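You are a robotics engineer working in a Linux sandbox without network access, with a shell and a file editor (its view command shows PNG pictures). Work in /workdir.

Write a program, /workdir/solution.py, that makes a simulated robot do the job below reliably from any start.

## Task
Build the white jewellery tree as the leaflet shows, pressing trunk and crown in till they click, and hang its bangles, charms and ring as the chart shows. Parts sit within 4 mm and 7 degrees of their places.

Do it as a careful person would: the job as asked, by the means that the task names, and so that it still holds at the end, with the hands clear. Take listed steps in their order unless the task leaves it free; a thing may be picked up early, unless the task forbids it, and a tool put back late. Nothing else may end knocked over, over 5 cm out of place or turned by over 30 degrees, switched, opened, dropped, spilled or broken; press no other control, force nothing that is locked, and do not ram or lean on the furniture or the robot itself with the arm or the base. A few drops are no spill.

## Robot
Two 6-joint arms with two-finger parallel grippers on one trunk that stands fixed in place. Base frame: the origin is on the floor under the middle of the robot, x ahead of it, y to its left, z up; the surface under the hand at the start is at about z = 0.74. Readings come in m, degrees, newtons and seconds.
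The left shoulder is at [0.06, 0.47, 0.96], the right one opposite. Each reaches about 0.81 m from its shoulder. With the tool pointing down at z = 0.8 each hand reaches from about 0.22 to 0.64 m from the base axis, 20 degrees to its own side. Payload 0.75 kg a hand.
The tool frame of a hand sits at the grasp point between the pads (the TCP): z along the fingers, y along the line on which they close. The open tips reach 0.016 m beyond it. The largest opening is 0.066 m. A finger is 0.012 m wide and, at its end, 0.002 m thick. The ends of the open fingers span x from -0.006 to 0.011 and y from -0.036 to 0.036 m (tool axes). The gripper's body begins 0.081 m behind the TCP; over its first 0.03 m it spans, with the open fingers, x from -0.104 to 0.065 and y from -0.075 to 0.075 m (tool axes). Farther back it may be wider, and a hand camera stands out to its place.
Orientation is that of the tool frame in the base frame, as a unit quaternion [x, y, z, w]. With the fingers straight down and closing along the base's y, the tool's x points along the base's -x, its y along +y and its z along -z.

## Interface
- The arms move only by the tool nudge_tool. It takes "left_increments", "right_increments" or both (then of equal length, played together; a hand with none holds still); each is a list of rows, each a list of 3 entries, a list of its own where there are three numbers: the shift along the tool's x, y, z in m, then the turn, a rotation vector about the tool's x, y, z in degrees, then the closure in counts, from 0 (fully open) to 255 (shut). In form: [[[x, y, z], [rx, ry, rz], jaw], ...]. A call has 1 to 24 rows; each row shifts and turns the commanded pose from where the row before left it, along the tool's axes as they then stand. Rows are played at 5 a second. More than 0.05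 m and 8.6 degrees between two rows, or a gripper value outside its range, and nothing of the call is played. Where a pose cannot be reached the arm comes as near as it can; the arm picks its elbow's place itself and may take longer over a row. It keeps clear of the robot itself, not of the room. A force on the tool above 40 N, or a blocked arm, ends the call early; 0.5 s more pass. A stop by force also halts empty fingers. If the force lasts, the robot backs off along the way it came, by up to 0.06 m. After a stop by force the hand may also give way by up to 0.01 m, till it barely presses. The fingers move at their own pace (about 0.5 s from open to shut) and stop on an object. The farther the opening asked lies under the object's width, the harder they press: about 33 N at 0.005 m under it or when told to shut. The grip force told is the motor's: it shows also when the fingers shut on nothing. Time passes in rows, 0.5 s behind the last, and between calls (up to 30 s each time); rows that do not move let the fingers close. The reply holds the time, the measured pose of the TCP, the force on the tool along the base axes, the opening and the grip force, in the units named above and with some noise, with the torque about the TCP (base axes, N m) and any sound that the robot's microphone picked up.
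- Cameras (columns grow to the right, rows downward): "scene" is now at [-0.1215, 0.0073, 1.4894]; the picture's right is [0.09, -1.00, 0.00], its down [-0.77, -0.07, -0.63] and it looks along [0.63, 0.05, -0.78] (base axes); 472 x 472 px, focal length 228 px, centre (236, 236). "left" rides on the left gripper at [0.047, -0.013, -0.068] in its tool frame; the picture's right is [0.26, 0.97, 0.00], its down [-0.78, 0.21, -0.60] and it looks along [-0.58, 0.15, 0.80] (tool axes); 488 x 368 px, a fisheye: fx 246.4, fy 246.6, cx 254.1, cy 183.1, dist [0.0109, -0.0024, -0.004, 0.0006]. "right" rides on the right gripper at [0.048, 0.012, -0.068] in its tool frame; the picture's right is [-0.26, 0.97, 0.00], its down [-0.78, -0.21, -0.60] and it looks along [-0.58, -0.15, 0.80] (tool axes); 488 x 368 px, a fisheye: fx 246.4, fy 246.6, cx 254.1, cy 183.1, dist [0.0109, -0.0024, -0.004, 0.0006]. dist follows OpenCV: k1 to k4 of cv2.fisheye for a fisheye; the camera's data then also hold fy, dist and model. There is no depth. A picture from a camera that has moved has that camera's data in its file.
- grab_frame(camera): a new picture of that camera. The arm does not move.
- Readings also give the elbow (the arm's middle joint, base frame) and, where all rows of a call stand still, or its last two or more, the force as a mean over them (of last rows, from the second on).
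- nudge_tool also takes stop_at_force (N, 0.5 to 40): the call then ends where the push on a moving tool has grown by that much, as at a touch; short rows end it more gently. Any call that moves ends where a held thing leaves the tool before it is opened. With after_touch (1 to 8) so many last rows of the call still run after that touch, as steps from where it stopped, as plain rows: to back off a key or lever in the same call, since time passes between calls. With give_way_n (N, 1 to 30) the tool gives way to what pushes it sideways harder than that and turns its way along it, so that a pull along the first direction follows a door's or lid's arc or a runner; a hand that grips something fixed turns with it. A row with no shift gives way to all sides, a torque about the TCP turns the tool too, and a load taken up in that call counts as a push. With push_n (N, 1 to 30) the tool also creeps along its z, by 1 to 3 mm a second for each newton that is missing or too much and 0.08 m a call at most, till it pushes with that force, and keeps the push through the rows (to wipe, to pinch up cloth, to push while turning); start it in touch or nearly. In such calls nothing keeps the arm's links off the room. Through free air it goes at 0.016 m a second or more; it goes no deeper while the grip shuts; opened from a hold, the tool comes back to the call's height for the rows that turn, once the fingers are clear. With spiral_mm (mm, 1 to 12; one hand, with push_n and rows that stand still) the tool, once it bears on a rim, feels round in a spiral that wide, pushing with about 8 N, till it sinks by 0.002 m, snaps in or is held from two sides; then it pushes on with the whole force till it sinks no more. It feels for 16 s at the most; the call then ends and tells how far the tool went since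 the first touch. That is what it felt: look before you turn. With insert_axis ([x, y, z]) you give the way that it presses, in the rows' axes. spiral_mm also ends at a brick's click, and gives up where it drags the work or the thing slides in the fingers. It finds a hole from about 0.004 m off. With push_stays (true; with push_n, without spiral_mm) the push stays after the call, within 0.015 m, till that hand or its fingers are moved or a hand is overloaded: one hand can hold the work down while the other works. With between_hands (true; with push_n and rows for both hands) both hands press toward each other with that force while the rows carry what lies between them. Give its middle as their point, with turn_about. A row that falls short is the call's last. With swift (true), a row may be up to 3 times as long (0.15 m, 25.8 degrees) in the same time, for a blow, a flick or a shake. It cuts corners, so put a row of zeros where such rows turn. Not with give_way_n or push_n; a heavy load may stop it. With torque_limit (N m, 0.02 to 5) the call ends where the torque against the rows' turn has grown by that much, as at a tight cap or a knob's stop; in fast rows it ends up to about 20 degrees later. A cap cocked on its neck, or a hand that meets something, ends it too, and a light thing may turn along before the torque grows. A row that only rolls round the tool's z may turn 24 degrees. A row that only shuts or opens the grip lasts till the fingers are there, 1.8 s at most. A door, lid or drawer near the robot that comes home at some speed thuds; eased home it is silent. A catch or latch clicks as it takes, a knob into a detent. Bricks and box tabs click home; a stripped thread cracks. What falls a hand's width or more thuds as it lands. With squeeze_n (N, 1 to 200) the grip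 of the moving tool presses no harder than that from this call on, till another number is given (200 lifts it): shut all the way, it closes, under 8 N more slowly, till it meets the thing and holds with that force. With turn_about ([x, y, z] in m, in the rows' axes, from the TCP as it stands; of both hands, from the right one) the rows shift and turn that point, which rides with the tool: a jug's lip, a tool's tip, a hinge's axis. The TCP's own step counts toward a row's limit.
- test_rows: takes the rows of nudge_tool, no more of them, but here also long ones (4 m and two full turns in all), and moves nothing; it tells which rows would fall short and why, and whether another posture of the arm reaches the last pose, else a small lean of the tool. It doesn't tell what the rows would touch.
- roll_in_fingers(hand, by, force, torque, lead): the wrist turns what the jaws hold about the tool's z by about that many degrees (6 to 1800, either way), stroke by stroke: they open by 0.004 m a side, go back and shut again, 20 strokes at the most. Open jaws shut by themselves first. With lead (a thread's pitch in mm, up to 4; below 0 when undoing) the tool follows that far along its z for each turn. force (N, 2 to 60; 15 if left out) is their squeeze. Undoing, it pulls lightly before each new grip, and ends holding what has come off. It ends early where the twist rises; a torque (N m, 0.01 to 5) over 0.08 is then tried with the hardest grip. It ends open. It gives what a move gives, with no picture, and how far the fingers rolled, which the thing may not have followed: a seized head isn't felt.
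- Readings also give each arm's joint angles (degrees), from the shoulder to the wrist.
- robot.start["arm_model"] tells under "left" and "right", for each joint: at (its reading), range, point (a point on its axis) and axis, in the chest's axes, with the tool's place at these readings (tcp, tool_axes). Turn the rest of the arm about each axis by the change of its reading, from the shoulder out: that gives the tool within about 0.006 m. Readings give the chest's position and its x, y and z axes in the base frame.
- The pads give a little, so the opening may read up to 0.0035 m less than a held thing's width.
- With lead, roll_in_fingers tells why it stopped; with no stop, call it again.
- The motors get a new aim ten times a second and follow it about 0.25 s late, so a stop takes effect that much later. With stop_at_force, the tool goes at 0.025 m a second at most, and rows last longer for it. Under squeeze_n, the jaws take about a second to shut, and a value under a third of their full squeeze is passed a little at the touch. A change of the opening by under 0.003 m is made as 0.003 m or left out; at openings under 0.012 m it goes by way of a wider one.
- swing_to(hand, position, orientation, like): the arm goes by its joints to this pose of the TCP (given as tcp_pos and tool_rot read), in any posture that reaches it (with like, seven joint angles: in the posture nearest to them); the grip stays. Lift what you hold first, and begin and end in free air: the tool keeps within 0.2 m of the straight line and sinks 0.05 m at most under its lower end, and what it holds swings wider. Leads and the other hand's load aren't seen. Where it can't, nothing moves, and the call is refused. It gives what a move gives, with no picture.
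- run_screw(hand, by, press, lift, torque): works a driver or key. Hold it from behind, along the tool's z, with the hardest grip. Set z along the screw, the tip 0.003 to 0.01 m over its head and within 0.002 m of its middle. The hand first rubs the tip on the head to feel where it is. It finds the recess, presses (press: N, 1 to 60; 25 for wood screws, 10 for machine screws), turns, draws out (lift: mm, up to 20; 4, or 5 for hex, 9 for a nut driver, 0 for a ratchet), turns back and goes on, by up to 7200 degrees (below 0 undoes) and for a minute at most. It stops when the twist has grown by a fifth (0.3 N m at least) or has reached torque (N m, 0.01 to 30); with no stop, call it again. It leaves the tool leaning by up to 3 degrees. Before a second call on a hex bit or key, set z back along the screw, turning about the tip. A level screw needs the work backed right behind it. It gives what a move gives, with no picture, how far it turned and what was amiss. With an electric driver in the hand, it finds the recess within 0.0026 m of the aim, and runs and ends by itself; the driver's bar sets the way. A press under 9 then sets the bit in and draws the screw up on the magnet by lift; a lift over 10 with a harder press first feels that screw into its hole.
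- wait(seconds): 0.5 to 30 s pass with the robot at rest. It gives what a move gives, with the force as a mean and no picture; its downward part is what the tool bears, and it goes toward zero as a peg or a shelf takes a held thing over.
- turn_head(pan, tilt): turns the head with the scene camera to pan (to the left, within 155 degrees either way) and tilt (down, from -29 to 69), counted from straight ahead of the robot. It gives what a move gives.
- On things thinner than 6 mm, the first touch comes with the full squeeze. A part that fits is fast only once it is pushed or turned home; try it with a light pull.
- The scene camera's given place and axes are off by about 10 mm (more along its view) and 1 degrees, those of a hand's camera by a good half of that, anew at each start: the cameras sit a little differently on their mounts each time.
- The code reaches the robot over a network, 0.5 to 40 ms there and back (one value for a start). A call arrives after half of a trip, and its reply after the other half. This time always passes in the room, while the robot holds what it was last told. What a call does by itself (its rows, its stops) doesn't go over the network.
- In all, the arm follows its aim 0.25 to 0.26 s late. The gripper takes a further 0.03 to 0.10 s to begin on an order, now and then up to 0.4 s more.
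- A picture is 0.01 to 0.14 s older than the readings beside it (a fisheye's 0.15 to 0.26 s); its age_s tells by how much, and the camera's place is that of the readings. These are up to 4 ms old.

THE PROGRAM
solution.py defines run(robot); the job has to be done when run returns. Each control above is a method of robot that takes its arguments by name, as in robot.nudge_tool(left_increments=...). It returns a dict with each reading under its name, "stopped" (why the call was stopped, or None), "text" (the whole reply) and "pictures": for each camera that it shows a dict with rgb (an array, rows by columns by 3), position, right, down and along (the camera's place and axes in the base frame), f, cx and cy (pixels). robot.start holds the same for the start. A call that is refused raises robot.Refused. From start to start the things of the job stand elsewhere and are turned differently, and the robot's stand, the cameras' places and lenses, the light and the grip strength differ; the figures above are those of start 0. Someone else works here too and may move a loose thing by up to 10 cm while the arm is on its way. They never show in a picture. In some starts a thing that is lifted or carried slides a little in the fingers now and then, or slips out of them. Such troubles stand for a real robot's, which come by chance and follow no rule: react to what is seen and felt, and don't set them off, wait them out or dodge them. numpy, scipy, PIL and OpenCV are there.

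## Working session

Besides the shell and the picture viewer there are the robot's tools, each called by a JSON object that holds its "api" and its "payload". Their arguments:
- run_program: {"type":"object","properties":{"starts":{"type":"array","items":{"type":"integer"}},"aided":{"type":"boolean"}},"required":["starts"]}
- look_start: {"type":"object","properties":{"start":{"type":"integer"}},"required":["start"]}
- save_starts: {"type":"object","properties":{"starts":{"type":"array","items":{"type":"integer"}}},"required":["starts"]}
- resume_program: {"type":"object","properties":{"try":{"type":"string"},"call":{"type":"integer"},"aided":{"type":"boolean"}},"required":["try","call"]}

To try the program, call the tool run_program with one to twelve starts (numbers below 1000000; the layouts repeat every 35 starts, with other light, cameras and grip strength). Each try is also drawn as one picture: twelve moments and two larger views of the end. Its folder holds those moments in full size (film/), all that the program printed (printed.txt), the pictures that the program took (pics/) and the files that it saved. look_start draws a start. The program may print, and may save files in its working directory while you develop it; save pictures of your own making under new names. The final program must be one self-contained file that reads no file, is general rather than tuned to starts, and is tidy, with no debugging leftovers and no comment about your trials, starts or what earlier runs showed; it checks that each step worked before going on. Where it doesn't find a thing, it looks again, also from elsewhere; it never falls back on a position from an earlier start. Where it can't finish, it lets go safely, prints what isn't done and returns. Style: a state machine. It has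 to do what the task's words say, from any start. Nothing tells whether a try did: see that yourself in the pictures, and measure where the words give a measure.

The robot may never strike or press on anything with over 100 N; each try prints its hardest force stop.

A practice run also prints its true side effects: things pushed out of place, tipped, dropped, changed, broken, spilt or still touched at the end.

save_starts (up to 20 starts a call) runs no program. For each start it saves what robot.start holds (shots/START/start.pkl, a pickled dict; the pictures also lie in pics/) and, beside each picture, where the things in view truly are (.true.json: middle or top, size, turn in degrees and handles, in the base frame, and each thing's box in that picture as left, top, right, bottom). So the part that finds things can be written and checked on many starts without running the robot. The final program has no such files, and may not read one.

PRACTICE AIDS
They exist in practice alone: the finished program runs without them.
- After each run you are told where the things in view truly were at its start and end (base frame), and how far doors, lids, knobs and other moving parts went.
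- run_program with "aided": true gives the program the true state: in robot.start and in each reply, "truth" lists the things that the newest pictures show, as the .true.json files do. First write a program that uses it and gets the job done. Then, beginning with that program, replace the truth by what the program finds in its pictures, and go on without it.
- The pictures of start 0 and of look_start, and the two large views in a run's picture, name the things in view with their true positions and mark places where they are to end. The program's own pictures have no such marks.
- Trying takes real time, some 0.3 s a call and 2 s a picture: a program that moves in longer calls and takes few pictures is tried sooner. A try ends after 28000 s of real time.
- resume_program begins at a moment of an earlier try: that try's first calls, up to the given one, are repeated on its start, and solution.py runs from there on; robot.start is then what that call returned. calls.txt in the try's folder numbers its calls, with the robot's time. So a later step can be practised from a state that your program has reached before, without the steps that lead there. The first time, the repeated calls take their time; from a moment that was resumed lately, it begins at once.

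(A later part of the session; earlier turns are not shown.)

```bash
cd /workdir && cat src/plan.py
```

```text
# ---------------------------------------------------------- choosing grasps

JAW_SLACK, STANDOFF, LIFT, HANDOVER_COST = 0.012, 0.05, 0.04 * EZ, 8.0


def room_cost(room, least):
    return np.where(room > least, 2.5 * ramp(room, least + 0.005, least) + 0.7 * ramp(room, 0.02, 0), np.inf)


def lever_cost(grasps, pressed=False):
    """Dislike of holding a part far from its peg, which would make the peg jam."""
    pinch = apply_each(grasps["T"], PINCH[None])[:, 0]
    lever = norm(pinch[:, :2], axis=1) * (1 + pressed)
    return (lever / 0.016) ** 2 + 20 * ramp(lever, 0.038, 0.07) + pinch[:, 2] / 0.1


def present_grasp(arm):
    return np.array([(inv(arm.held.local), arm.opening + 0.002, 0, 0, 0)], GRASP)


def by_width(measure, poses, widths):
    """Apply a measure of room to poses in groups of the same jaw opening."""
    room = np.zeros(len(poses))
    for width in np.unique(widths):
        room[widths == width] = measure(poses[widths == width], width)
    return room


class Planner:
    """Finds the cheapest chain of grasps that takes one part from where it is to its place."""

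    ALOFT = pose([0, 0, 2.0])

    def __init__(self, scene, part, shunned=(), lenience=0.0):
        self.scene, self.part, self.shunned, self.lenience, self.known = scene, part, shunned, lenience, {}

    def grasps(self):
        """The part's grasps, and for one that is not held, more around those that have the most room."""
        grasps = [self.fitting(self.part.grasps(self.part.T[2, :3]))]
        for arm in () if self.scene.holder else self.scene.arms:
            grasps.append(self.roomiest(arm, self.fitting(jiggled(self.roomiest(arm, grasps[0], 30), 30)), 12))
        return np.concatenate(grasps)

    def fitting(self, grasps):
        """Those of some grasps for which the part's own shape leaves room."""
        own = Space(self.scene.arms[0], self.part.shape.beads + [0, 0, 2.0, 0], [])
        grasps = grasps[by_width(own.hand_room, self.ALOFT @ grasps["T"], grasps["width"]) > -0.0015]
        room = np.min([by_width(own.hand_room, backed(self.ALOFT @ grasps["T"], back), grasps["width"] + JAW_SLACK)
                       for back in (0, 0.025)], 0)
        grasps["cost"] += 2 * ramp(room, 0.0055, 0.002)
        for T in self.shunned:
            grasps["cost"] += 4 * ramp(norm(grasps["T"][:, :3, 2] - T[:3, 2], axis=1), 0.5, 0.1)
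        return grasps[room > 0.002]

    def roomiest(self, arm, grasps, count):
        tools = self.part.T @ grasps["T"]
        reach = arm.solve(tools)[1].max(1)
        grasps, tools, reach = (each[reach > -0.03] for each in (grasps, tools, reach))
        space, room = self.scene.space(arm, self.part, alone=True), 0.2 * reach
        stages = (tools, JAW_SLACK), (tools, 0), (backed(tools, STANDOFF), JAW_SLACK), (shifted(tools, LIFT), 0)
        for poses, slack in stages:
            alive, widths = room > -0.012, grasps["width"] + slack
            room[alive] = np.minimum(room[alive], by_width(space.hand_room, poses[alive], widths[alive]))
        return grasps[np.argsort(0.0004 * grasps["cost"] - room)[:count]]

    def rate(self, arm, grasps, forms, dislikes, shifts, least):
        """Costs of holding the part in the best of some equivalent poses and shifting it from there.

        Gives, for each grasp, the cost, the part's pose and the joints at the first shift,
        where the hand also has to come or go along its fingers.
        """
        tools, least = (forms[:, None] @ grasps["T"]).reshape(-1, 4, 4), least - self.lenience
        widths = np.tile(grasps["width"], len(forms))
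        keys = np.c_[tools[:, :3].reshape(-1, 12), widths] @ np.sqrt(np.arange(2.5, 15))
        _, first, spread = np.unique(keys.round(7), return_index=True, return_inverse=True)
        tools, widths = tools[first], widths[first]
        stops = [shifted(tools, shift) for shift in shifts]
        stops += [backed(stops[0], back) for back in np.linspace(0, STANDOFF, 4)]
        q, room = arm.solve(np.array(stops))
        cost = (posture_cost(q, room).max(0) + 0.3 * norm((q[0] - arm.q) * LEVERS, axis=2)
                + np.where(np.abs(q - q[0]).max((0, 3)) < rad(45), 0, np.inf))
        q, cost = q[:, np.arange(len(tools)), cost.argmin(1)], cost.min(1)
        space, room = self.scene.space(arm, self.part, alone=True), np.where(np.isfinite(cost), 1.0, -1.0)
        for k, joints in enumerate(q):
            alive, slack = np.flatnonzero(room > least), JAW_SLACK * (k >= len(shifts))
            room[alive] = np.minimum(room[alive], by_width(space.room, joints[alive], widths[alive] + slack))
        cost = (cost + room_cost(room, least))[spread].reshape(len(forms), -1) + np.c_[dislikes]
        form = cost.argmin(0)
        return cost.min(0), forms[form], q[0][spread].reshape(len(forms), -1, 6)[form, np.arange(len(grasps))]

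    def lifts(self):
        """The shifts that take the part into the air: up, out from under things, or off its branch."""
        part = self.part
        for other in self.scene.parts:
            if not (part.peg or other.peg) and other.homeward and other.support.placed:
                offset = (part.T - other.goal)[:3, 3] @ other.support.T[:3, :3]
                if norm(other.way[1:] - offset, axis=1).min() < 7 * other.slack:
                    ahead = other.way[norm(other.way, axis=1) > norm(offset)]
                    return list((ahead[::-1] - offset) @ other.support.T[:3, :3].T)
        if part.stands or part.parent:
            return [LIFT]
        short, middling, long = mm(8, 15, 35)[:, None, None] * compass(12)
        ways = ([[LIFT]] + [[LIFT / 2 + aside, LIFT + aside] for aside in [*short, *middling]]
                + [[0.007 * EZ, 0.009 * EZ + aside, LIFT + aside] for aside in [*middling, *long]])
        space, beads, steps = self.scene.solids(part), part.beads, np.linspace(0.2, 1, 5)[:, None]
        paths = [np.vstack([a + steps * (b - a) for a, b in itertools.pairwise([0 * LIFT] + way)]) for way in ways]
        costs = [ramp(space.around(path[path[:, 2] > 0.006, None] + beads[:, :3], beads[:, 3]), 0.004, -0.006).max()
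                 + 3 * norm(path[-1, :2]) + sum(0.5 * ramp(norm(path[-1] - snag), 0.02, 0) for snag in part.snags)
                 for path in paths]
        return ways[np.argmin(costs)]

    def shut_in_by(self, piece):
        """Whether a piece, once in its place, would leave the part only a few of its ways to be picked up."""
        counts, kept = [], (piece.parent, piece.local)
        for piece.parent, piece.local in (kept, piece.home):
            counts.append(sum(np.isfinite(self.picking(arm)[0]).sum() for arm in self.scene.arms))
        piece.parent, piece.local = kept
        return counts[1] < min(0.8 * counts[0], 40)

    def awkwardness(self, places):
        """Dislike of leaving the part at places that are crowded, or far off for one of the hands."""
        space, local = self.scene.solids(self.part), apply(inv(self.scene.tray.T), places)
        around = places[..., None, :] + np.kron([[0.025], [0.045], [0.065]], compass(12)) + 0.004 * EZ
        return 12 * np.mean(space.from_solids(around) < 0.003, -1) + 10 * local[..., 0] + 5 * np.abs(local[..., 1])

    def divert(self):
        """Bind the part for the handiest free stopover; says whether there is one."""
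        scene, part, options = self.scene, self.part, []
        space, beads = scene.solids(part), part.shape.beads
        beads, holds = beads[beads[:, 2] >= 0], []
        for arm in scene.arms:
            if arm.held is part:
                holds.append((arm, present_grasp(arm), 0))
            elif not arm.other.held:
                cost = self.picking(arm)[0] + self.grasps["cost"]
                best = varied(self.grasps, cost, 12)
                holds += [(arm, self.grasps[best], cost[best])] * bool(best)
        part.support, indirect = scene.tray, 60 if scene.holder else 20
        for part.seat, dislike in part.stopovers():
            if (space.around(apply(part.goal, beads[:, :3]) + 0.012 * EZ, beads[:, 3]) > 0.008
                    and norm(space.beads[:, :3] - part.goal[:3, 3], axis=1).min() > 0.03):
                costs = [(cost + self.placing(arm, grasps)[0]).min() for arm, grasps, cost in holds]
                options.append((min(costs + [indirect]) + dislike + self.awkwardness(part.goal[:3, 3]), part.seat))
        part.support, part.seat = (scene.tray, min(options, key=lambda option: option[0])[1]) if options else part.home
        self.known = {}
        return bool(options)

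    def picking(self, arm):
        cost, _, q = self.rate(arm, self.grasps, self.part.T[None], [0], [0 * LIFT] + self.lifts(), 0.0008)
        return cost + self.part.stands * lever_cost(self.grasps), q

    def placing(self, arm, grasps):
        part = self.part
        turns, dislikes = part.endings()
        shifts = part.way[::-1] @ part.support.T[:3, :3].T
        cost, form, q = self.rate(arm, grasps, part.goal @ turns, dislikes, shifts, 0.003)
        camera_above = (form @ grasps["T"])[:, 2, 0]
        return cost + bool(part.peg) * (lever_cost(grasps, part.clicks) + 0.5 + 0.5 * camera_above), form, q

    def onward(self, arm, depth):
        """For each grasp of an arm, the cost of getting the part to its place by so many handovers."""
        if (arm, depth) not in self.known:
            if depth:
                cost, later = np.full(len(self.grasps), np.inf), self.onward(arm.other, depth - 1)
                for k in varied(self.grasps, later, 5):
                    mixed = self.grasps["cost"] + random.uniform(0, 3, len(cost))
                    cost = np.minimum(cost, self.beside(arm.other, self.grasps[k], mixed) + later[k] + HANDOVER_COST)
            else:
                cost = self.placing(arm, self.grasps)[0] + self.grasps["cost"]
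            self.known[arm, depth] = cost
        return self.known[arm, depth]

    def beside(self, giver, grasp, cost, most=250):
        """Costs of the other hand's grasps, with the room that the giver's grasp leaves them."""
        beads = np.vstack([giver.gripper.beads(grasp["width"] + slack) for slack in (0, JAW_SLACK)])
        space = Space(giver.other, np.c_[apply(self.ALOFT @ grasp["T"], beads[:, :3]), beads[:, 3]], [])
        best, total = np.argsort(cost)[:min(most, np.isfinite(cost).sum())], np.full(len(cost), np.inf)
        room = by_width(space.hand_room, self.ALOFT @ self.grasps["T"][best], self.grasps["width"][best] + JAW_SLACK)
        total[best] = cost[best] + room_cost(room, max(0.008 - self.lenience, 0.005))
        return total

    def meeting(self, giver, given, taken):
        """The cost of a place in the air where both tools can take their poses on the part, and the joints there."""
        count, arms, x = 6000, (giver, giver.other), self.scene.tray.T[0, 3]
        poses = random_poses(count, [x - 0.17, -0.21, 0.86], [x, 0.21, 1.08])
        if giver.held:
            slight = Rotation.from_rotvec(random.normal(0, (0.35, 0.35, 0.6), (count // 3, 3)))
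            poses[::3, :3, :3] = slight.as_matrix() @ self.part.T[:3, :3]
        cost, joints = 10 * (poses[:, 2, 3] - 0.86) + 3 * ramp(poses[:, 0, 3], x - 0.09, x - 0.17), []
        for arm, T in zip(arms, (given, taken)):
            q, room = arm.solve(np.array([backed(poses @ np.resize(T, poses.shape), back) for back in (0, STANDOFF)]))
            levers = 3 * LADEN_LEVERS if arm.held else 0.5 * LEVERS
            each = (posture_cost(q, room).max(0) + norm((q[0] - arm.q) * levers, axis=2)
                    + np.where(np.abs(q[1] - q[0]).max(2) < rad(40), 0, np.inf))
            joints.append(q[:, np.arange(count), each.argmin(1)])
            cost += each.min(1)
        best = np.argsort(cost)[:min(150, np.isfinite(cost).sum())]
        for arm, q in zip(arms, joints):
            space = self.scene.space(arm, self.part, alone=True)
            for stop in q:
                best = best[space.room(stop[best], 0.04) > 0.02]
        beads = self.part.shape.beads
        best = best[space.around(apply_each(poses[best], beads[:, :3]), beads[:, 3]) > 0.02] if len(best) else best
        return (cost[best[0]], joints[0][0, best[0]], joints[1][0, best[0]]) if len(best) else (np.inf, None, None)

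    def showing_place(self, arm, sights):
        """Joints that hold the part where the other hand can look at it along one of some lines in the part's frame."""
        tools, along = viewpoints(arm.other, self.part.shape.beads[:, :3].mean(0), np.full(20000, 0.16))
        _, joints, _ = self.meeting(arm, inv(self.part.local), tools[(along @ sights.T).max(1) > 0.95])
        return arm.q if joints is None else joints

    def way_back(self, arm):
        """Tool poses that lead an opened hand off the part, with the most room on the way."""
        tool, count = arm.tool.T, 80
        swerves = np.linspace(0, 1, count)[:, None, None] * random.normal(size=(count, 2, 3)) * [[0.25], [0.9]]
        bends = unit(swerves - tool[:3, 2])
        tools = shifted(tool, np.cumsum(np.repeat(bends, (3, 5), 1), 1) * STANDOFF / 8)
        room = self.scene.space(arm).hand_room(tools.reshape(-1, 4, 4), arm.opening).reshape(count, -1)
        q, limits = arm.solve(tools)
        strain = (np.minimum(posture_cost(q, limits), 30) + 5 * np.abs(q - arm.q).max(3) ** 2).min(2).max(1)
        cost = 8 * (ramp(room, 0.01, -0.005) ** 2).sum(1) + 0.3 * strain + 0.5 * (bends @ tool[:3, 2]).sum(1)
        return list(tools[cost.argmin(), [2, -1]])

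    def resting_place(self, arm):
        """Joints that hold the part, as flat as can be, a lift's height over a free place on the mat, or None."""
        tools = self.scene.tray.T @ random_poses(6000, mm(-130, -330, 0), mm(100, 330, 0))
        hand, load = arm.gripper.beads(arm.opening + JAW_SLACK), self.scene.space(arm).load
        beads = np.vstack([hand[::4], load[::2]])
        lowest = (tools[:, 2, :3] @ beads[:, :3].T - beads[:, 3]).min(1)
        tools[:, 2, 3] = TABLE + MAT_TOP / 1e3 + 0.004 + LIFT[2] - lowest
        q, room = arm.solve(np.array([tools, shifted(tools, -LIFT)]))
        middles = apply_each(tools, load[None, :, :3].mean(1))
        cost = 200 * middles[..., 2] + 2 * self.awkwardness(middles * [1, 1, 0] + (TABLE + MAT_TOP / 1e3) * EZ)
        cost = (posture_cost(q, room).max(0) + cost).ravel()
        q = q[0].reshape(-1, 6)[np.argsort(cost)[:min(300, np.isfinite(cost).sum())]]
        return next(iter(q[self.scene.space(arm).room(q) > 0.028]), None)

    def passing(self, giver, grasp, depths=(1, 2, 3)):
        """The cost of going on by handovers, the other hand's grasp and both arms' joints."""
        best = np.inf, None, None
        for depth in depths:
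            if depth * HANDOVER_COST + 4 < best[0]:
                cost = self.beside(giver, grasp, self.onward(giver.other, depth - 1)) + HANDOVER_COST
                for k in varied(self.grasps, cost, 4):
                    if cost[k] + 2 < best[0]:
                        extra, *joints = self.meeting(giver, grasp["T"], self.grasps["T"][k])
                        best = min(best, (cost[k] + extra, self.grasps[k], joints), key=lambda plan: plan[0])
        return best

    def first_grasp(self):
        """The arm, grasp and joints with which to pick the part up, or None.

        A lenient planner makes do with a grasp from which the part can only be laid down elsewhere.
        """
        picks = {arm: self.picking(arm) for arm in self.scene.arms}
        least, choice = np.inf, None
        for arm, (cost, q) in picks.items():
            if self.lenience and cost.min() + 60 < least:
                least, choice = cost.min() + 60, (arm, self.grasps[cost.argmin()], q[cost.argmin()])
                dev.cost = round(float(least), 1), -1
        for depth, arm in itertools.product(range(4), picks):
            cost, q = picks[arm]
            if cost.min() + depth * HANDOVER_COST + 4 * bool(depth) >= least:
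                continue
            cost = cost + (self.grasps["cost"] if depth else self.onward(arm, 0))
            later = self.onward(arm.other, depth - 1) + HANDOVER_COST + 2 if depth else np.zeros(1)
            choices = varied(self.grasps, cost, 8 if depth else 1)
            if depth == 1:
                choices += [self.beside(arm.other, self.grasps[k], cost).argmin()
                            for k in varied(self.grasps, later, 5)]
            for k in choices:
                if cost[k] + later.min() < least:
                    total = cost[k] + (self.passing(arm, self.grasps[k], [depth])[0] if depth else 0)
                    if total < least:
                        least, choice = total, (arm, self.grasps[k], q[k])
                        dev.cost = round(float(least), 1), depth
        return choice


def varied(grasps, cost, count):
    """Indices of the cheapest grasps that differ well from one another."""
    cost, chosen = cost.copy(), []
    marks = np.c_[grasps["T"][:, :3, 2], (grasps["T"][:, :3, 3] + 0.008 * grasps["T"][:, :3, 2]) / 0.02]
    while len(chosen) < count and np.isfinite(cost).any():
        chosen.append(cost.argmin())
        cost += 4 * ramp(norm(marks - marks[chosen[-1]], axis=1), 1.2, 0.3)
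        cost[chosen[-1]] = np.inf
    return chosen
```

```bash
cd /workdir && cat src/job.py
```

```text
# ---------------------------------------------------------------- the job

State = enum.Enum("State", "BEGIN SURVEY CHOOSE FIND PICK DRAW LIFT INSPECT HAND_OVER BRING INSERT PRESS HANG "
                           "RELEASE VERIFY RECOVER PUT_BACK SET_DOWN REVIEW FINISH END")
MOST_SETBACKS, MOST_HANDOVERS, MOST_REVIEWS, MOST_ROUNDS = 8, 6, 8, 4


class Job:
    """The state machine. Each state is a method that gives the next state or raises a Setback.

    BEGIN, SURVEY       find the tray, the signs and the loose parts
    CHOOSE, FIND        take the next part in the leaflet's order, and look at it closely
    PICK, DRAW, LIFT    grip it, and draw it from its socket or lift it from where it lies
    INSPECT, HAND_OVER  measure how it sits in the fingers, and change hands if need be
    BRING               carry it to its place, with the other hand's camera watching
    INSERT, PRESS       ease a peg into its socket, and press a catch home till it clicks
    HANG                thread a hoop onto its branch or spur
    RELEASE, VERIFY     let go, and see that the part sits
    RECOVER             after a setback: get clear and try anew
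    PUT_BACK, SET_DOWN  lay the part where it was, or on a free place of the mat
    REVIEW, FINISH      look the whole tree over, and take the hands away

    A reckoning that breaks down on what the cameras show counts as a setback too.
    """

    def __init__(self, robot):
        self.scene, self.state, self.failed = Scene(robot), State.BEGIN, None
        self.part = self.grasp = self.turn = self.hold = self.last_place = self.mouth = None
        self.setbacks = self.handovers = self.reviews = 0
        self.shunned, self.lifts, self.way_down = [], [], []
        self.early = self.shaken = self.reviewed = False

    def run(self):
        while self.state is not State.END:
            dev.checkpoint(self)
            try:
                self.state = getattr(self, self.state.name.lower())()
            except (Setback, ValueError, IndexError, cv2.error) as setback:
                dev.note("" if isinstance(setback, Setback) else "BUG " + traceback.format_exc())
                print(f"{self.state.name.lower()}: {setback}")
                dev.note("SETBACK", self.state.name, setback)
                self.setbacks += 1
                self.failed = self.failed if self.state is State.RECOVER else self.state
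                self.state = State.RECOVER if self.setbacks < 2 * MOST_SETBACKS else State.END
        undone = [part.name for part in self.scene.parts if not part.placed]
        print("Not in place: " + ", ".join(undone) if undone else "The tree is built and hung.")

    # Getting to know the table

    def begin(self):
        scene = self.scene
        for arm in scene.arms:
            arm.ease()
            arm.travel([PARKED], stay=True)
        view = scene.picture("scene")
        if not find_tray(scene, view):
            scene.arms[0].call(scene.robot.turn_head, pan=(0, 15, -15)[self.setbacks % 3], tilt=50)
            raise Setback("the tray is not in sight")
        dev.note("tray", scene.tray.T[:3, 3] * 1e3)
        view.set_balance(np.median(white_samples(view, scene.foot) + [np.ones(3)], 0))
        find_signs(scene, [view])
        for arm in scene.arms:
            arm.travel([rad([0, 8 - 4 * self.setbacks, 90, 0, 92, 0])], stay=True)
            if not find_mount(scene, arm):
                raise Setback(f"the {arm.hand} camera does not show its fingers")
            dev.note("mount", twist(inv(MOUNT[arm.hand]) @ arm.mount) * U)
        for part in scene.parts:
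            part.found = part.presume_in_slot(scene.tray)
        return State.SURVEY

    def survey(self):
        scene = self.scene
        box = scene.tray.T[:3, 3] + WORKTOP + OUTSKIRTS * (self.failed is State.SURVEY and self.setbacks > 1)
        views = scan(scene, box, 0.26)
        dev.note("views", len(views), [arm.balance for arm in scene.arms])
        if self.part:
            rebase(scene, views)
        if not fit_signs(scene, views):
            find_signs(scene, views)
            fit_signs(scene, views)
        for part in scene.parts:
            least = part.least_share + 0.06 if part is self.part else part.least_share if part.peg else 0.19
            if not part.placed:
                expected = part.found and part is not self.part or part.presume_in_slot(scene.tray)
                part.found = expected and refit(scene, views, part.doubt(1, 2), least) > 0
        hunt(scene, views, box)
        if self.part and not self.part.found:
            raise Setback(f"the {self.part.name} is nowhere to be seen")
        return State.FIND if self.part else State.CHOOSE

    # One part after the other

    def choose(self):
        """Take the next part in the leaflet's order, but first move aside any that it would shut in."""
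        scene = self.scene
        self.setbacks, self.shunned, self.grasp, self.last_place = 0, [], None, None
        if scene.misfits > 2:
            rebase(scene)
        if self.shaken and self.reviews < MOST_REVIEWS:
            self.part = None
            return State.REVIEW
        waiting = [part for part in scene.parts if not part.placed and part.times_given_up < MOST_ROUNDS]
        for part in waiting:
            part.support, part.seat = part.home
        due = min((part for part in waiting if part.support is scene.foot or part.support.placed),
                  key=lambda part: max(part.times_given_up - 2 * bool(part.peg), 0), default=None)
        shut_in = (part for part in waiting if due and due.peg and part is not due and part.found and not part.parent
                   and not part.times_given_up and part.middle[0] > scene.foot.T[0, 3] - 0.08
                   and any(Planner(scene, part, (), lenience).shut_in_by(due) for lenience in mm(0, 2.5)))
        self.part = next(shut_in, due)
        self.early = self.part is not due
        if self.part is None:
            return State.FINISH if self.reviewed or self.reviews >= MOST_REVIEWS else State.REVIEW
        self.reviewed = False
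        return State.PICK if self.part.found and self.part.parent is scene.tray else State.FIND

    def find(self):
        part, arm = self.part, self.holder
        self.seek()
        if not arm:
            return State.PICK if part.found else State.SURVEY
        if not part.found:
            part.parent, part.local, part.found = arm.tool, inv(self.grasp["T"]), True
            return State.SET_DOWN
        self.note_hold(arm)
        return State.INSPECT

    def pick(self):
        part, self.handovers = self.part, 0
        for planner in map(self.planner, mm(0, 1.5, 3, 5)):
            part.support, part.seat = part.home
            choice = not self.early and planner.first_grasp() or planner.divert() and planner.first_grasp()
            if choice:
                break
        else:
            self.setbacks += 3
            raise Setback(f"no hand can take the {part.name}")
        dev.note("plan", choice[0].hand, dev.cost, planner.lenience, "home" if part.homeward else part.seat[:3, 3] * 1e3)
        self.lifts, mouth = planner.lifts(), part.T[2, 3] if part.stands else None
        self.take(*choice)
        self.holder.way_out, self.mouth = [shifted(self.holder.tool.T, lift) for lift in self.lifts], mouth
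        return State.DRAW if mouth else State.LIFT

    def draw(self):
        """Ease the held part's peg out of its socket, where it would jam, and bring it into free air."""
        part, arm = self.part, self.holder
        start, tip, moves = arm.tool.T, apply(part.local, -part.peg * EZ), [np.zeros(3)]
        while self.mouth and apply(arm.tool.T, tip)[2] < self.mouth + 0.001:
            if len(moves) > 7 and moves[-1][2] - moves[-8][2] < 0.002:
                if apply(arm.tool.T, tip)[2] > self.mouth - 0.006:
                    break
                part.attach(None)
                self.let_go(arm)
                raise Setback(f"the {part.name} does not come out")
            slow = len(moves) > 1 and moves[-1][2] - moves[-2][2] < 0.0015
            arm.correct(shifted(start, moves[-1] * [-0.7, -0.7, 1] + 0.005 * EZ), tip, 0.001 * slow)
            moves.append(apply(arm.tool.T, tip) - apply(start, tip))
            dev.note("drawn", (apply(arm.tool.T, tip) - apply(start, tip)) * 1e3, "%.1f" % gap(start, arm.tool.T)[1], arm.reply[arm.hand + "_contact_force"])
        self.mouth = None
        arm.withdraw()
        dev.note("rose", (arm.tool.T - start)[:3, 3] * 1e3, arm.reply[arm.hand + "_contact_force"])
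        return State.INSPECT

    def lift(self):
        """Take the held part into free air, and note the way down, in case it catches on something."""
        arm, self.way_down = self.holder, []
        while arm.way_out:
            self.way_down.insert(0, arm.tool.T)
            arm.glide(arm.way_out.pop(0), pace=0.007)
        arm.rest()
        dev.note("rose", (arm.tool.T - self.way_down[-1])[:3, 3] * 1e3, arm.reply[arm.hand + "_contact_force"])
        return State.INSPECT

    def inspect(self):
        """Hold the part up to the other hand's camera, to see just how it sits in the fingers."""
        scene, part, arm = self.scene, self.part, self.holder
        sights = part.telling_sights()
        scene.move(arm, self.planner(0).showing_place(arm, sights))
        scene.take_post(arm.other, part.marks, 0.13,
                        lambda lines: 7 * np.arccos((lines @ part.T[:3, :3] @ sights.T).max(1)) + lines[:, 2])
        self.check_hold(slip=3, unsure=part.hides_turn)
        self.note_hold(arm)
        dev.note("place cost %.1f" % self.placing_cost())
        return State.BRING if self.placing_cost() < 25 + 5 * max(self.handovers - 2, 0) else State.HAND_OVER

    def hand_over(self):
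        scene, giver = self.scene, self.holder
        self.handovers += 1
        _, grasp, joints = self.planner(0.001).passing(giver, present_grasp(giver)[0])
        if not joints or self.handovers > MOST_HANDOVERS:
            self.handovers, homeward = MOST_HANDOVERS - 2, self.part.homeward
            if self.placing_cost() < 60 or self.planner(0.003).divert() and self.placing_cost() < 60:
                return State.BRING
            return State.INSPECT if homeward and not self.part.homeward else State.SET_DOWN
        dev.note("pass", "%.1f" % _, *deg(joints).round())
        scene.move(giver, joints[0])
        self.take(giver.other, grasp, joints[1])
        self.let_go(giver)
        return State.INSPECT

    def bring(self):
        scene, part, arm = self.scene, self.part, self.holder
        _, form, q = self.planner(0.003).placing(arm, present_grasp(arm))
        self.turn = inv(part.goal) @ form[0]
        first = self.tool_for(part.way[0])
        scene.move(arm, arm.follow([blend(self.tool_for(part.way[-1]), first, s) for s in (0.3, 0.6, 1)], q[0])[-1])
        own, across = unit(part.goal[:3, 3] - arm.camera()[:3, 3]), arm.tool.T[:3, 1] * (not part.peg)
        stops = part.goal[:3, 3] + part.way @ part.support.T[:3, :3].T + 0.004 * EZ
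        points = np.vstack([np.resize(stops, (18, 3)), part.marks])
        tools = [self.tool_for(offset) for a, b in itertools.pairwise(part.way[::-1]) for offset in (a, (a + b) / 2)]
        coming = arm.follow(tools + [backed(tools[0], back) for back in (STANDOFF / 2, STANDOFF)])
        whim = 5 * unit(random.normal(size=3)) * (self.setbacks > 0)

        def dislike(sights):
            return (5 * np.abs(sights[:, :2] @ unit(own[:2])) + 6 * np.abs(sights[:, 2] + 0.45)
                    + 4 * (1 - np.abs(sights @ across)) + sights @ whim)

        scene.take_post(arm.other, points, 0.11 if part.peg else 0.15, dislike, 0, coming)
        return State.INSERT if part.peg else State.HANG

    def insert(self):
        part, arm = self.part, self.holder
        arm.heard_click, arm.way_out, heights, tip = False, [arm.tool.T], [], -part.peg * EZ
        for step in range(40):
            self.check_approach()
            *aside, height = self.offset()
            depth, tilt = part.peg - height, gap(part.T, part.goal @ self.turn)[1]
            dev.note("at", self.offset() * 1e3, "tilt %.1f" % tilt, arm.reply[arm.hand + "_contact_force"][2], arm.urge[1])
            balks = sum(earlier - height < 0.0008 for earlier in heights)
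            over = norm(aside) < (0.005 if depth > 0.004 else 0.003)
            self.mouth = part.goal[2, 3] if over and depth > 0 else None
            if over and height < (0.009 if part.clicks else np.interp(balks, (0, 3), (0.001, part.free_fall))):
                return State.PRESS if part.clicks else State.RELEASE
            if balks > 6 + 3 * (depth > 0.004) or step > 24 and depth < 0.0015:
                break
            if depth < -0.006 or not over or depth < 0.001 and (norm(aside) > 0.002 or tilt > 3):
                arm.settle(self.tool_for((part.peg + 0.0035) * EZ), 0.0013, apply(part.T, tip))
                heights = []
                continue
            if depth < 0.003:
                aim = self.tool_for((height - 0.002) * EZ, part.trial_twists[balks])
            else:
                aim = shifted(blend(arm.tool.T, self.tool_for(height * EZ), 0.5), -0.003 * EZ)
            stir = (0.0013 + 0.0003 * min(balks, 3)) * (0.0002 < depth < 0.003 or balks > 0)
            arm.correct(aim, apply(part.local, tip), stir, firm=bool(depth > 0.001 or balks))
            heights += [height] * bool(depth > -0.0025)
        raise Setback(f"the {part.name} does not go in")

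    def press(self):
        part, arm = self.part, self.holder
        for force in range(2, 36, 4):
            if arm.heard_click:
                return State.RELEASE
            arm.push(self.tool_for(max(self.offset()[2] - 0.004, 0) * EZ), -min(force, 30) * part.support.T[:3, 2])
            dev.note("pushed", force, self.offset() * 1e3, arm.reply[arm.hand + "_contact_force"], arm.opening)
        arm.rest()
        self.check_approach()
        if self.offset()[2] > 0.0008:
            raise Setback(f"the {part.name} does not click")
        return State.RELEASE

    def hang(self):
        part, arm = self.part, self.holder
        for k, offset in enumerate(part.way):
            self.check_approach()
            dev.note("at", self.offset() * 1e3)
            if k or norm(self.offset() - offset) > part.slack:
                arm.way_out.insert(0, arm.tool.T)
                within = min(part.slack, 0.002) if k == len(part.way) - 1 else part.slack
                arm.glide(self.tool_for(offset), within, part.T[:3, 3], pace=0.007)
        return State.RELEASE

    def release(self):
        part, arm = self.part, self.holder
        arm.rest()
        part.attach(part.support)
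        self.let_go(arm)
        turns = self.turn @ part.symmetries
        part.local = part.seat @ turns[np.trace(turns, axis1=1, axis2=2).argmax()]
        return State.VERIFY

    def verify(self):
        scene, part = self.scene, self.part
        part.doubt(*((1.5, 3) if part.peg else (4, 8)))
        if not scene.watch(part, *scene.arms) or not part.sits():
            self.seek()
        dev.note("VERIFY", part.name, part.found, part.sits(), self.offset() * 1e3, twist(inv(part.nearest_turn(part.goal)) @ part.T) * U)
        if not part.found or part.homeward and not part.sits():
            raise Setback(f"the {part.name} does not sit in its place")
        part.placed = part.homeward
        part.times_given_up += not (part.homeward or self.early)
        return State.CHOOSE

    # When something has gone wrong, and at the end

    def recover(self):
        scene, part, holder = self.scene, self.part, self.holder
        if holder:
            holder.rest(3)
            if holder.opening < 0.3 * self.grasp["width"] - 0.0005:
                holder.held, part.found, self.last_place, self.mouth = None, False, part.middle, None
        if self.failed in (State.DRAW, State.LIFT, State.INSERT, State.PRESS, State.HANG):
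            self.shunned.append(self.grasp["T"])
        if self.holder and self.failed in (State.LIFT, State.PUT_BACK):
            return State.PUT_BACK
        if self.holder and self.mouth:
            self.draw()
        for arm in scene.arms:
            if arm.jaw == 255 and not arm.held:
                arm.set_jaws(arm.opening + JAW_SLACK)
            arm.withdraw()
            if arm.heard_fall:
                arm.heard_fall, self.shaken, scene.misfits = False, True, 3
        spent = self.setbacks >= MOST_SETBACKS
        if part is None:
            return State.FINISH if spent else self.failed
        if scene.misfits > 2 or self.setbacks == 3:
            rebase(scene)
        if self.holder:
            if spent or self.setbacks % 3 == 0:
                return State.SET_DOWN if spent else State.HAND_OVER
            return State.FIND if self.failed is State.INSPECT else State.INSPECT
        part.times_given_up += spent
        if spent:
            return State.CHOOSE
        return State.SURVEY if self.failed is State.PICK and self.setbacks in (4, 5) else State.FIND

    def put_back(self):
        part, arm = self.part, self.holder
        part.snags.append(self.lifts[-1])
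        arm.way_out = self.way_down
        arm.withdraw()
        part.attach(None)
        self.let_go(arm)
        raise Setback(f"the {part.name} had to be put back")

    def set_down(self):
        part, arm = self.part, self.holder
        joints = self.planner(0).resting_place(arm)
        if joints is None:
            raise Setback(f"there is no room to put the {part.name} down")
        self.scene.move(arm, joints)
        arm.way_out = [arm.tool.T]
        arm.glide(shifted(arm.tool.T, -LIFT), pace=0.007)
        part.attach(None)
        self.let_go(arm, shifted(arm.tool.T, LIFT))
        raise Setback(f"the {part.name} had to be put down")

    def review(self):
        scene, views = self.scene, []
        self.reviews += 1
        for arm, height in itertools.product(scene.arms, (0.05, 0.15, 0.25)):
            points = scene.foot.T[:3, 3] + grid(mm(-50, 50), SIDE[arm.hand] * mm(0, -70, -140), height + mm(-50, 50))
            if scene.take_post(arm, points, 0.22, lambda sights: 6 * np.abs(sights[:, 2] + 0.3) - 3 * sights[:, 0]):
                views.append(scene.look(arm))
        amiss = []
        for part in [part for part in scene.parts if part.placed and not part.clicks]:
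            plainly_right = refit(scene, views, part.doubt(1.5, 3), part.least_share) and part.sits()
            if not (plainly_right or examine(scene, part) and part.sits()):
                amiss.append(part)
            dev.note("REVIEW", part.name, part.found, part.sits(), twist(inv(part.nearest_turn(part.goal)) @ part.T) * U)
        for part in amiss:
            part.placed = False
            if any(other.placed and other.support is part and other not in amiss for other in scene.parts):
                part.times_given_up = MOST_ROUNDS
        self.shaken, self.reviewed = False, True
        return State.CHOOSE

    def finish(self):
        for arm in self.scene.arms:
            self.scene.move(arm, PARKED)
        return State.END

    # Steps that the states share

    @property
    def holder(self):
        return self.scene.holder

    def planner(self, lenience):
        return Planner(self.scene, self.part, self.shunned, lenience)

    def placing_cost(self):
        return self.planner(0.003).placing(self.holder, present_grasp(self.holder))[0][0]

    def tool_for(self, offset, twisted=0):
        """The tool pose that holds the part at an offset from its place."""
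        part = self.part
        return shifted(part.goal @ self.turn @ yawed(0, twisted), part.support.T[:3, :3] @ offset) @ inv(part.local)

    def offset(self):
        """How far the part, or the tip of its peg, is from its place, in the support's axes."""
        part = self.part
        return (apply(part.T, -part.peg * EZ) - apply(part.goal, -part.peg * EZ)) @ part.support.T[:3, :3]

    def seek(self):
        """Look closely at the part; if it is not there, look all around that place."""
        scene, part = self.scene, self.part
        place, self.last_place = part.middle if part.found else self.last_place, None
        if not (part.found and examine(scene, part)) and place is not None:
            box = place + ([[-0.09], [0.09]] if self.holder else [[-0.13, -0.13, TABLE - place[2]], mm(130, 130, 30)])
            hunt(scene, scan(scene, box, 0.2), box)
            part.found = part.found and examine(scene, part)

    def note_hold(self, arm):
        self.part.attach(arm.tool)
        arm.held, arm.other.held, arm.way_out, self.hold = self.part, None, [], self.part.local

    def check_hold(self, beside=(), slip=1, unsure=False):
        """Measure the part in the hand, with both cameras. It turns about the closing axis, but hardly moves otherwise.

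        An unsure part may also have any turn about its own axis.
        """
        part, pinch = self.part, self.holder.tool.T @ pose(PINCH)
        swivel = rotvec((part.local @ inv(self.hold))[:3, :3]) * EY
        part.local = pose(PINCH, rot(swivel)) @ pose(-PINCH) @ self.hold
        part.doubt(0, (0, 0, 60 * unsure)).loosen(*slip * np.array([(0.6, 0.35, 0.6), (1, 1.8, 1)]), pinch)
        for support in beside:
            support.loosen(0.15, 0.3 * (support is not self.scene.foot), support.T)
        starts = np.outer(rad([-36, -18, 18, 36] * unsure), np.r_[0, 0, 0, EZ])
        if not self.scene.watch(part, *self.scene.arms, beside=beside, starts=starts, stray=2 + 6 / slip):
            raise Setback(f"the {part.name} is not seen in the hand")
        slid = twist(pose(-PINCH) @ part.local @ inv(self.hold) @ pose(PINCH))
        dev.note("slid", slid * U)
        if norm(slid[:3]) > 0.0025 or norm(slid[3::2]) > rad(5):
            self.hold = part.local

    def check_approach(self):
        """Measure the held part against its support."""
        part, arm = self.part, self.holder
        self.check_hold(beside=[part.support] * part.homeward)
        if part.homeward and part.support.share < 0.2:
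            self.scene.misfits += 2
            raise Setback(f"the place of the {part.name} is not seen")
        last = self.tool_for(part.way[-1])
        if self.scene.space(arm, part, alone=True).hand_room(last[None], arm.opening)[0] < -0.003:
            raise Setback(f"the {part.name} has turned too far in the fingers")

    def widest(self, arm, tool, width):
        """An opening for a grasp: of a few, one step less than the widest for which there is room."""
        tools, part = np.array([backed(tool, back) for back in (0, 0.015, 0.03)]), self.part
        openings = width + JAW_SLACK + mm(0, 6, 14, 20)
        room = np.array([[space.hand_room(tools, opening).min() for opening in openings]
                         for space in (self.scene.space(arm, part), Space(arm, part.beads, []))])
        fitting = np.cumprod((room >= np.minimum(room[:, :1], 0.007) - 0.0005).all(0)).sum()
        return min(openings[max(fitting - 2, 0)], FULL_OPENING)

    def take(self, arm, grasp, q):
        scene, part = self.scene, self.part
        try:
            arm.set_jaws(self.widest(arm, part.T @ grasp["T"], grasp["width"]), rest=0)
            scene.move(arm, arm.follow([backed(part.T @ grasp["T"], back) for back in (0.025, STANDOFF)], q)[-1])
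            planned, arm.way_out = part.T @ grasp["T"], [arm.tool.T]
            for back, within in ((0.02, 0.003), (0, 0.0015)):
                if self.holder:
                    self.check_hold()
                seen = self.holder or scene.watch(part.loosen(1, 1), arm)
                lay_flat(scene, part)
                target = part.T @ grasp["T"]
                if not seen or max(np.divide(gap(planned, target), (0.008, 10))) > 1:
                    raise Setback(f"the {part.name} is not where it was")
                arm.glide(backed(target, back), within, pace=0.008)
            arm.set_jaws(0, rest=0)
            arm.rest(4)
            dev.note("grip", arm.hand, arm.opening, grasp["width"], arm.reply[arm.hand + "_grip_force"], apply(grasp["T"], mm(3, 0, 9)) * 1e3)
            if not 0.5 * grasp["width"] - 0.0012 < arm.opening < grasp["width"] + 0.004:
                raise Setback(f"the fingers have missed the {part.name}")
        except Setback:
            self.shunned.append(grasp["T"])
            raise
        self.grasp = grasp
        self.note_hold(arm)

    def let_go(self, arm, clear=None):
        arm.held = self.mouth = None
        arm.set_jaws(self.widest(arm, arm.tool.T, arm.opening + 0.002), rest=2)
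        arm.way_out = self.planner(0).way_back(arm) if clear is None else [clear]
        arm.withdraw()


def run(robot):
    Job(robot).run()
```

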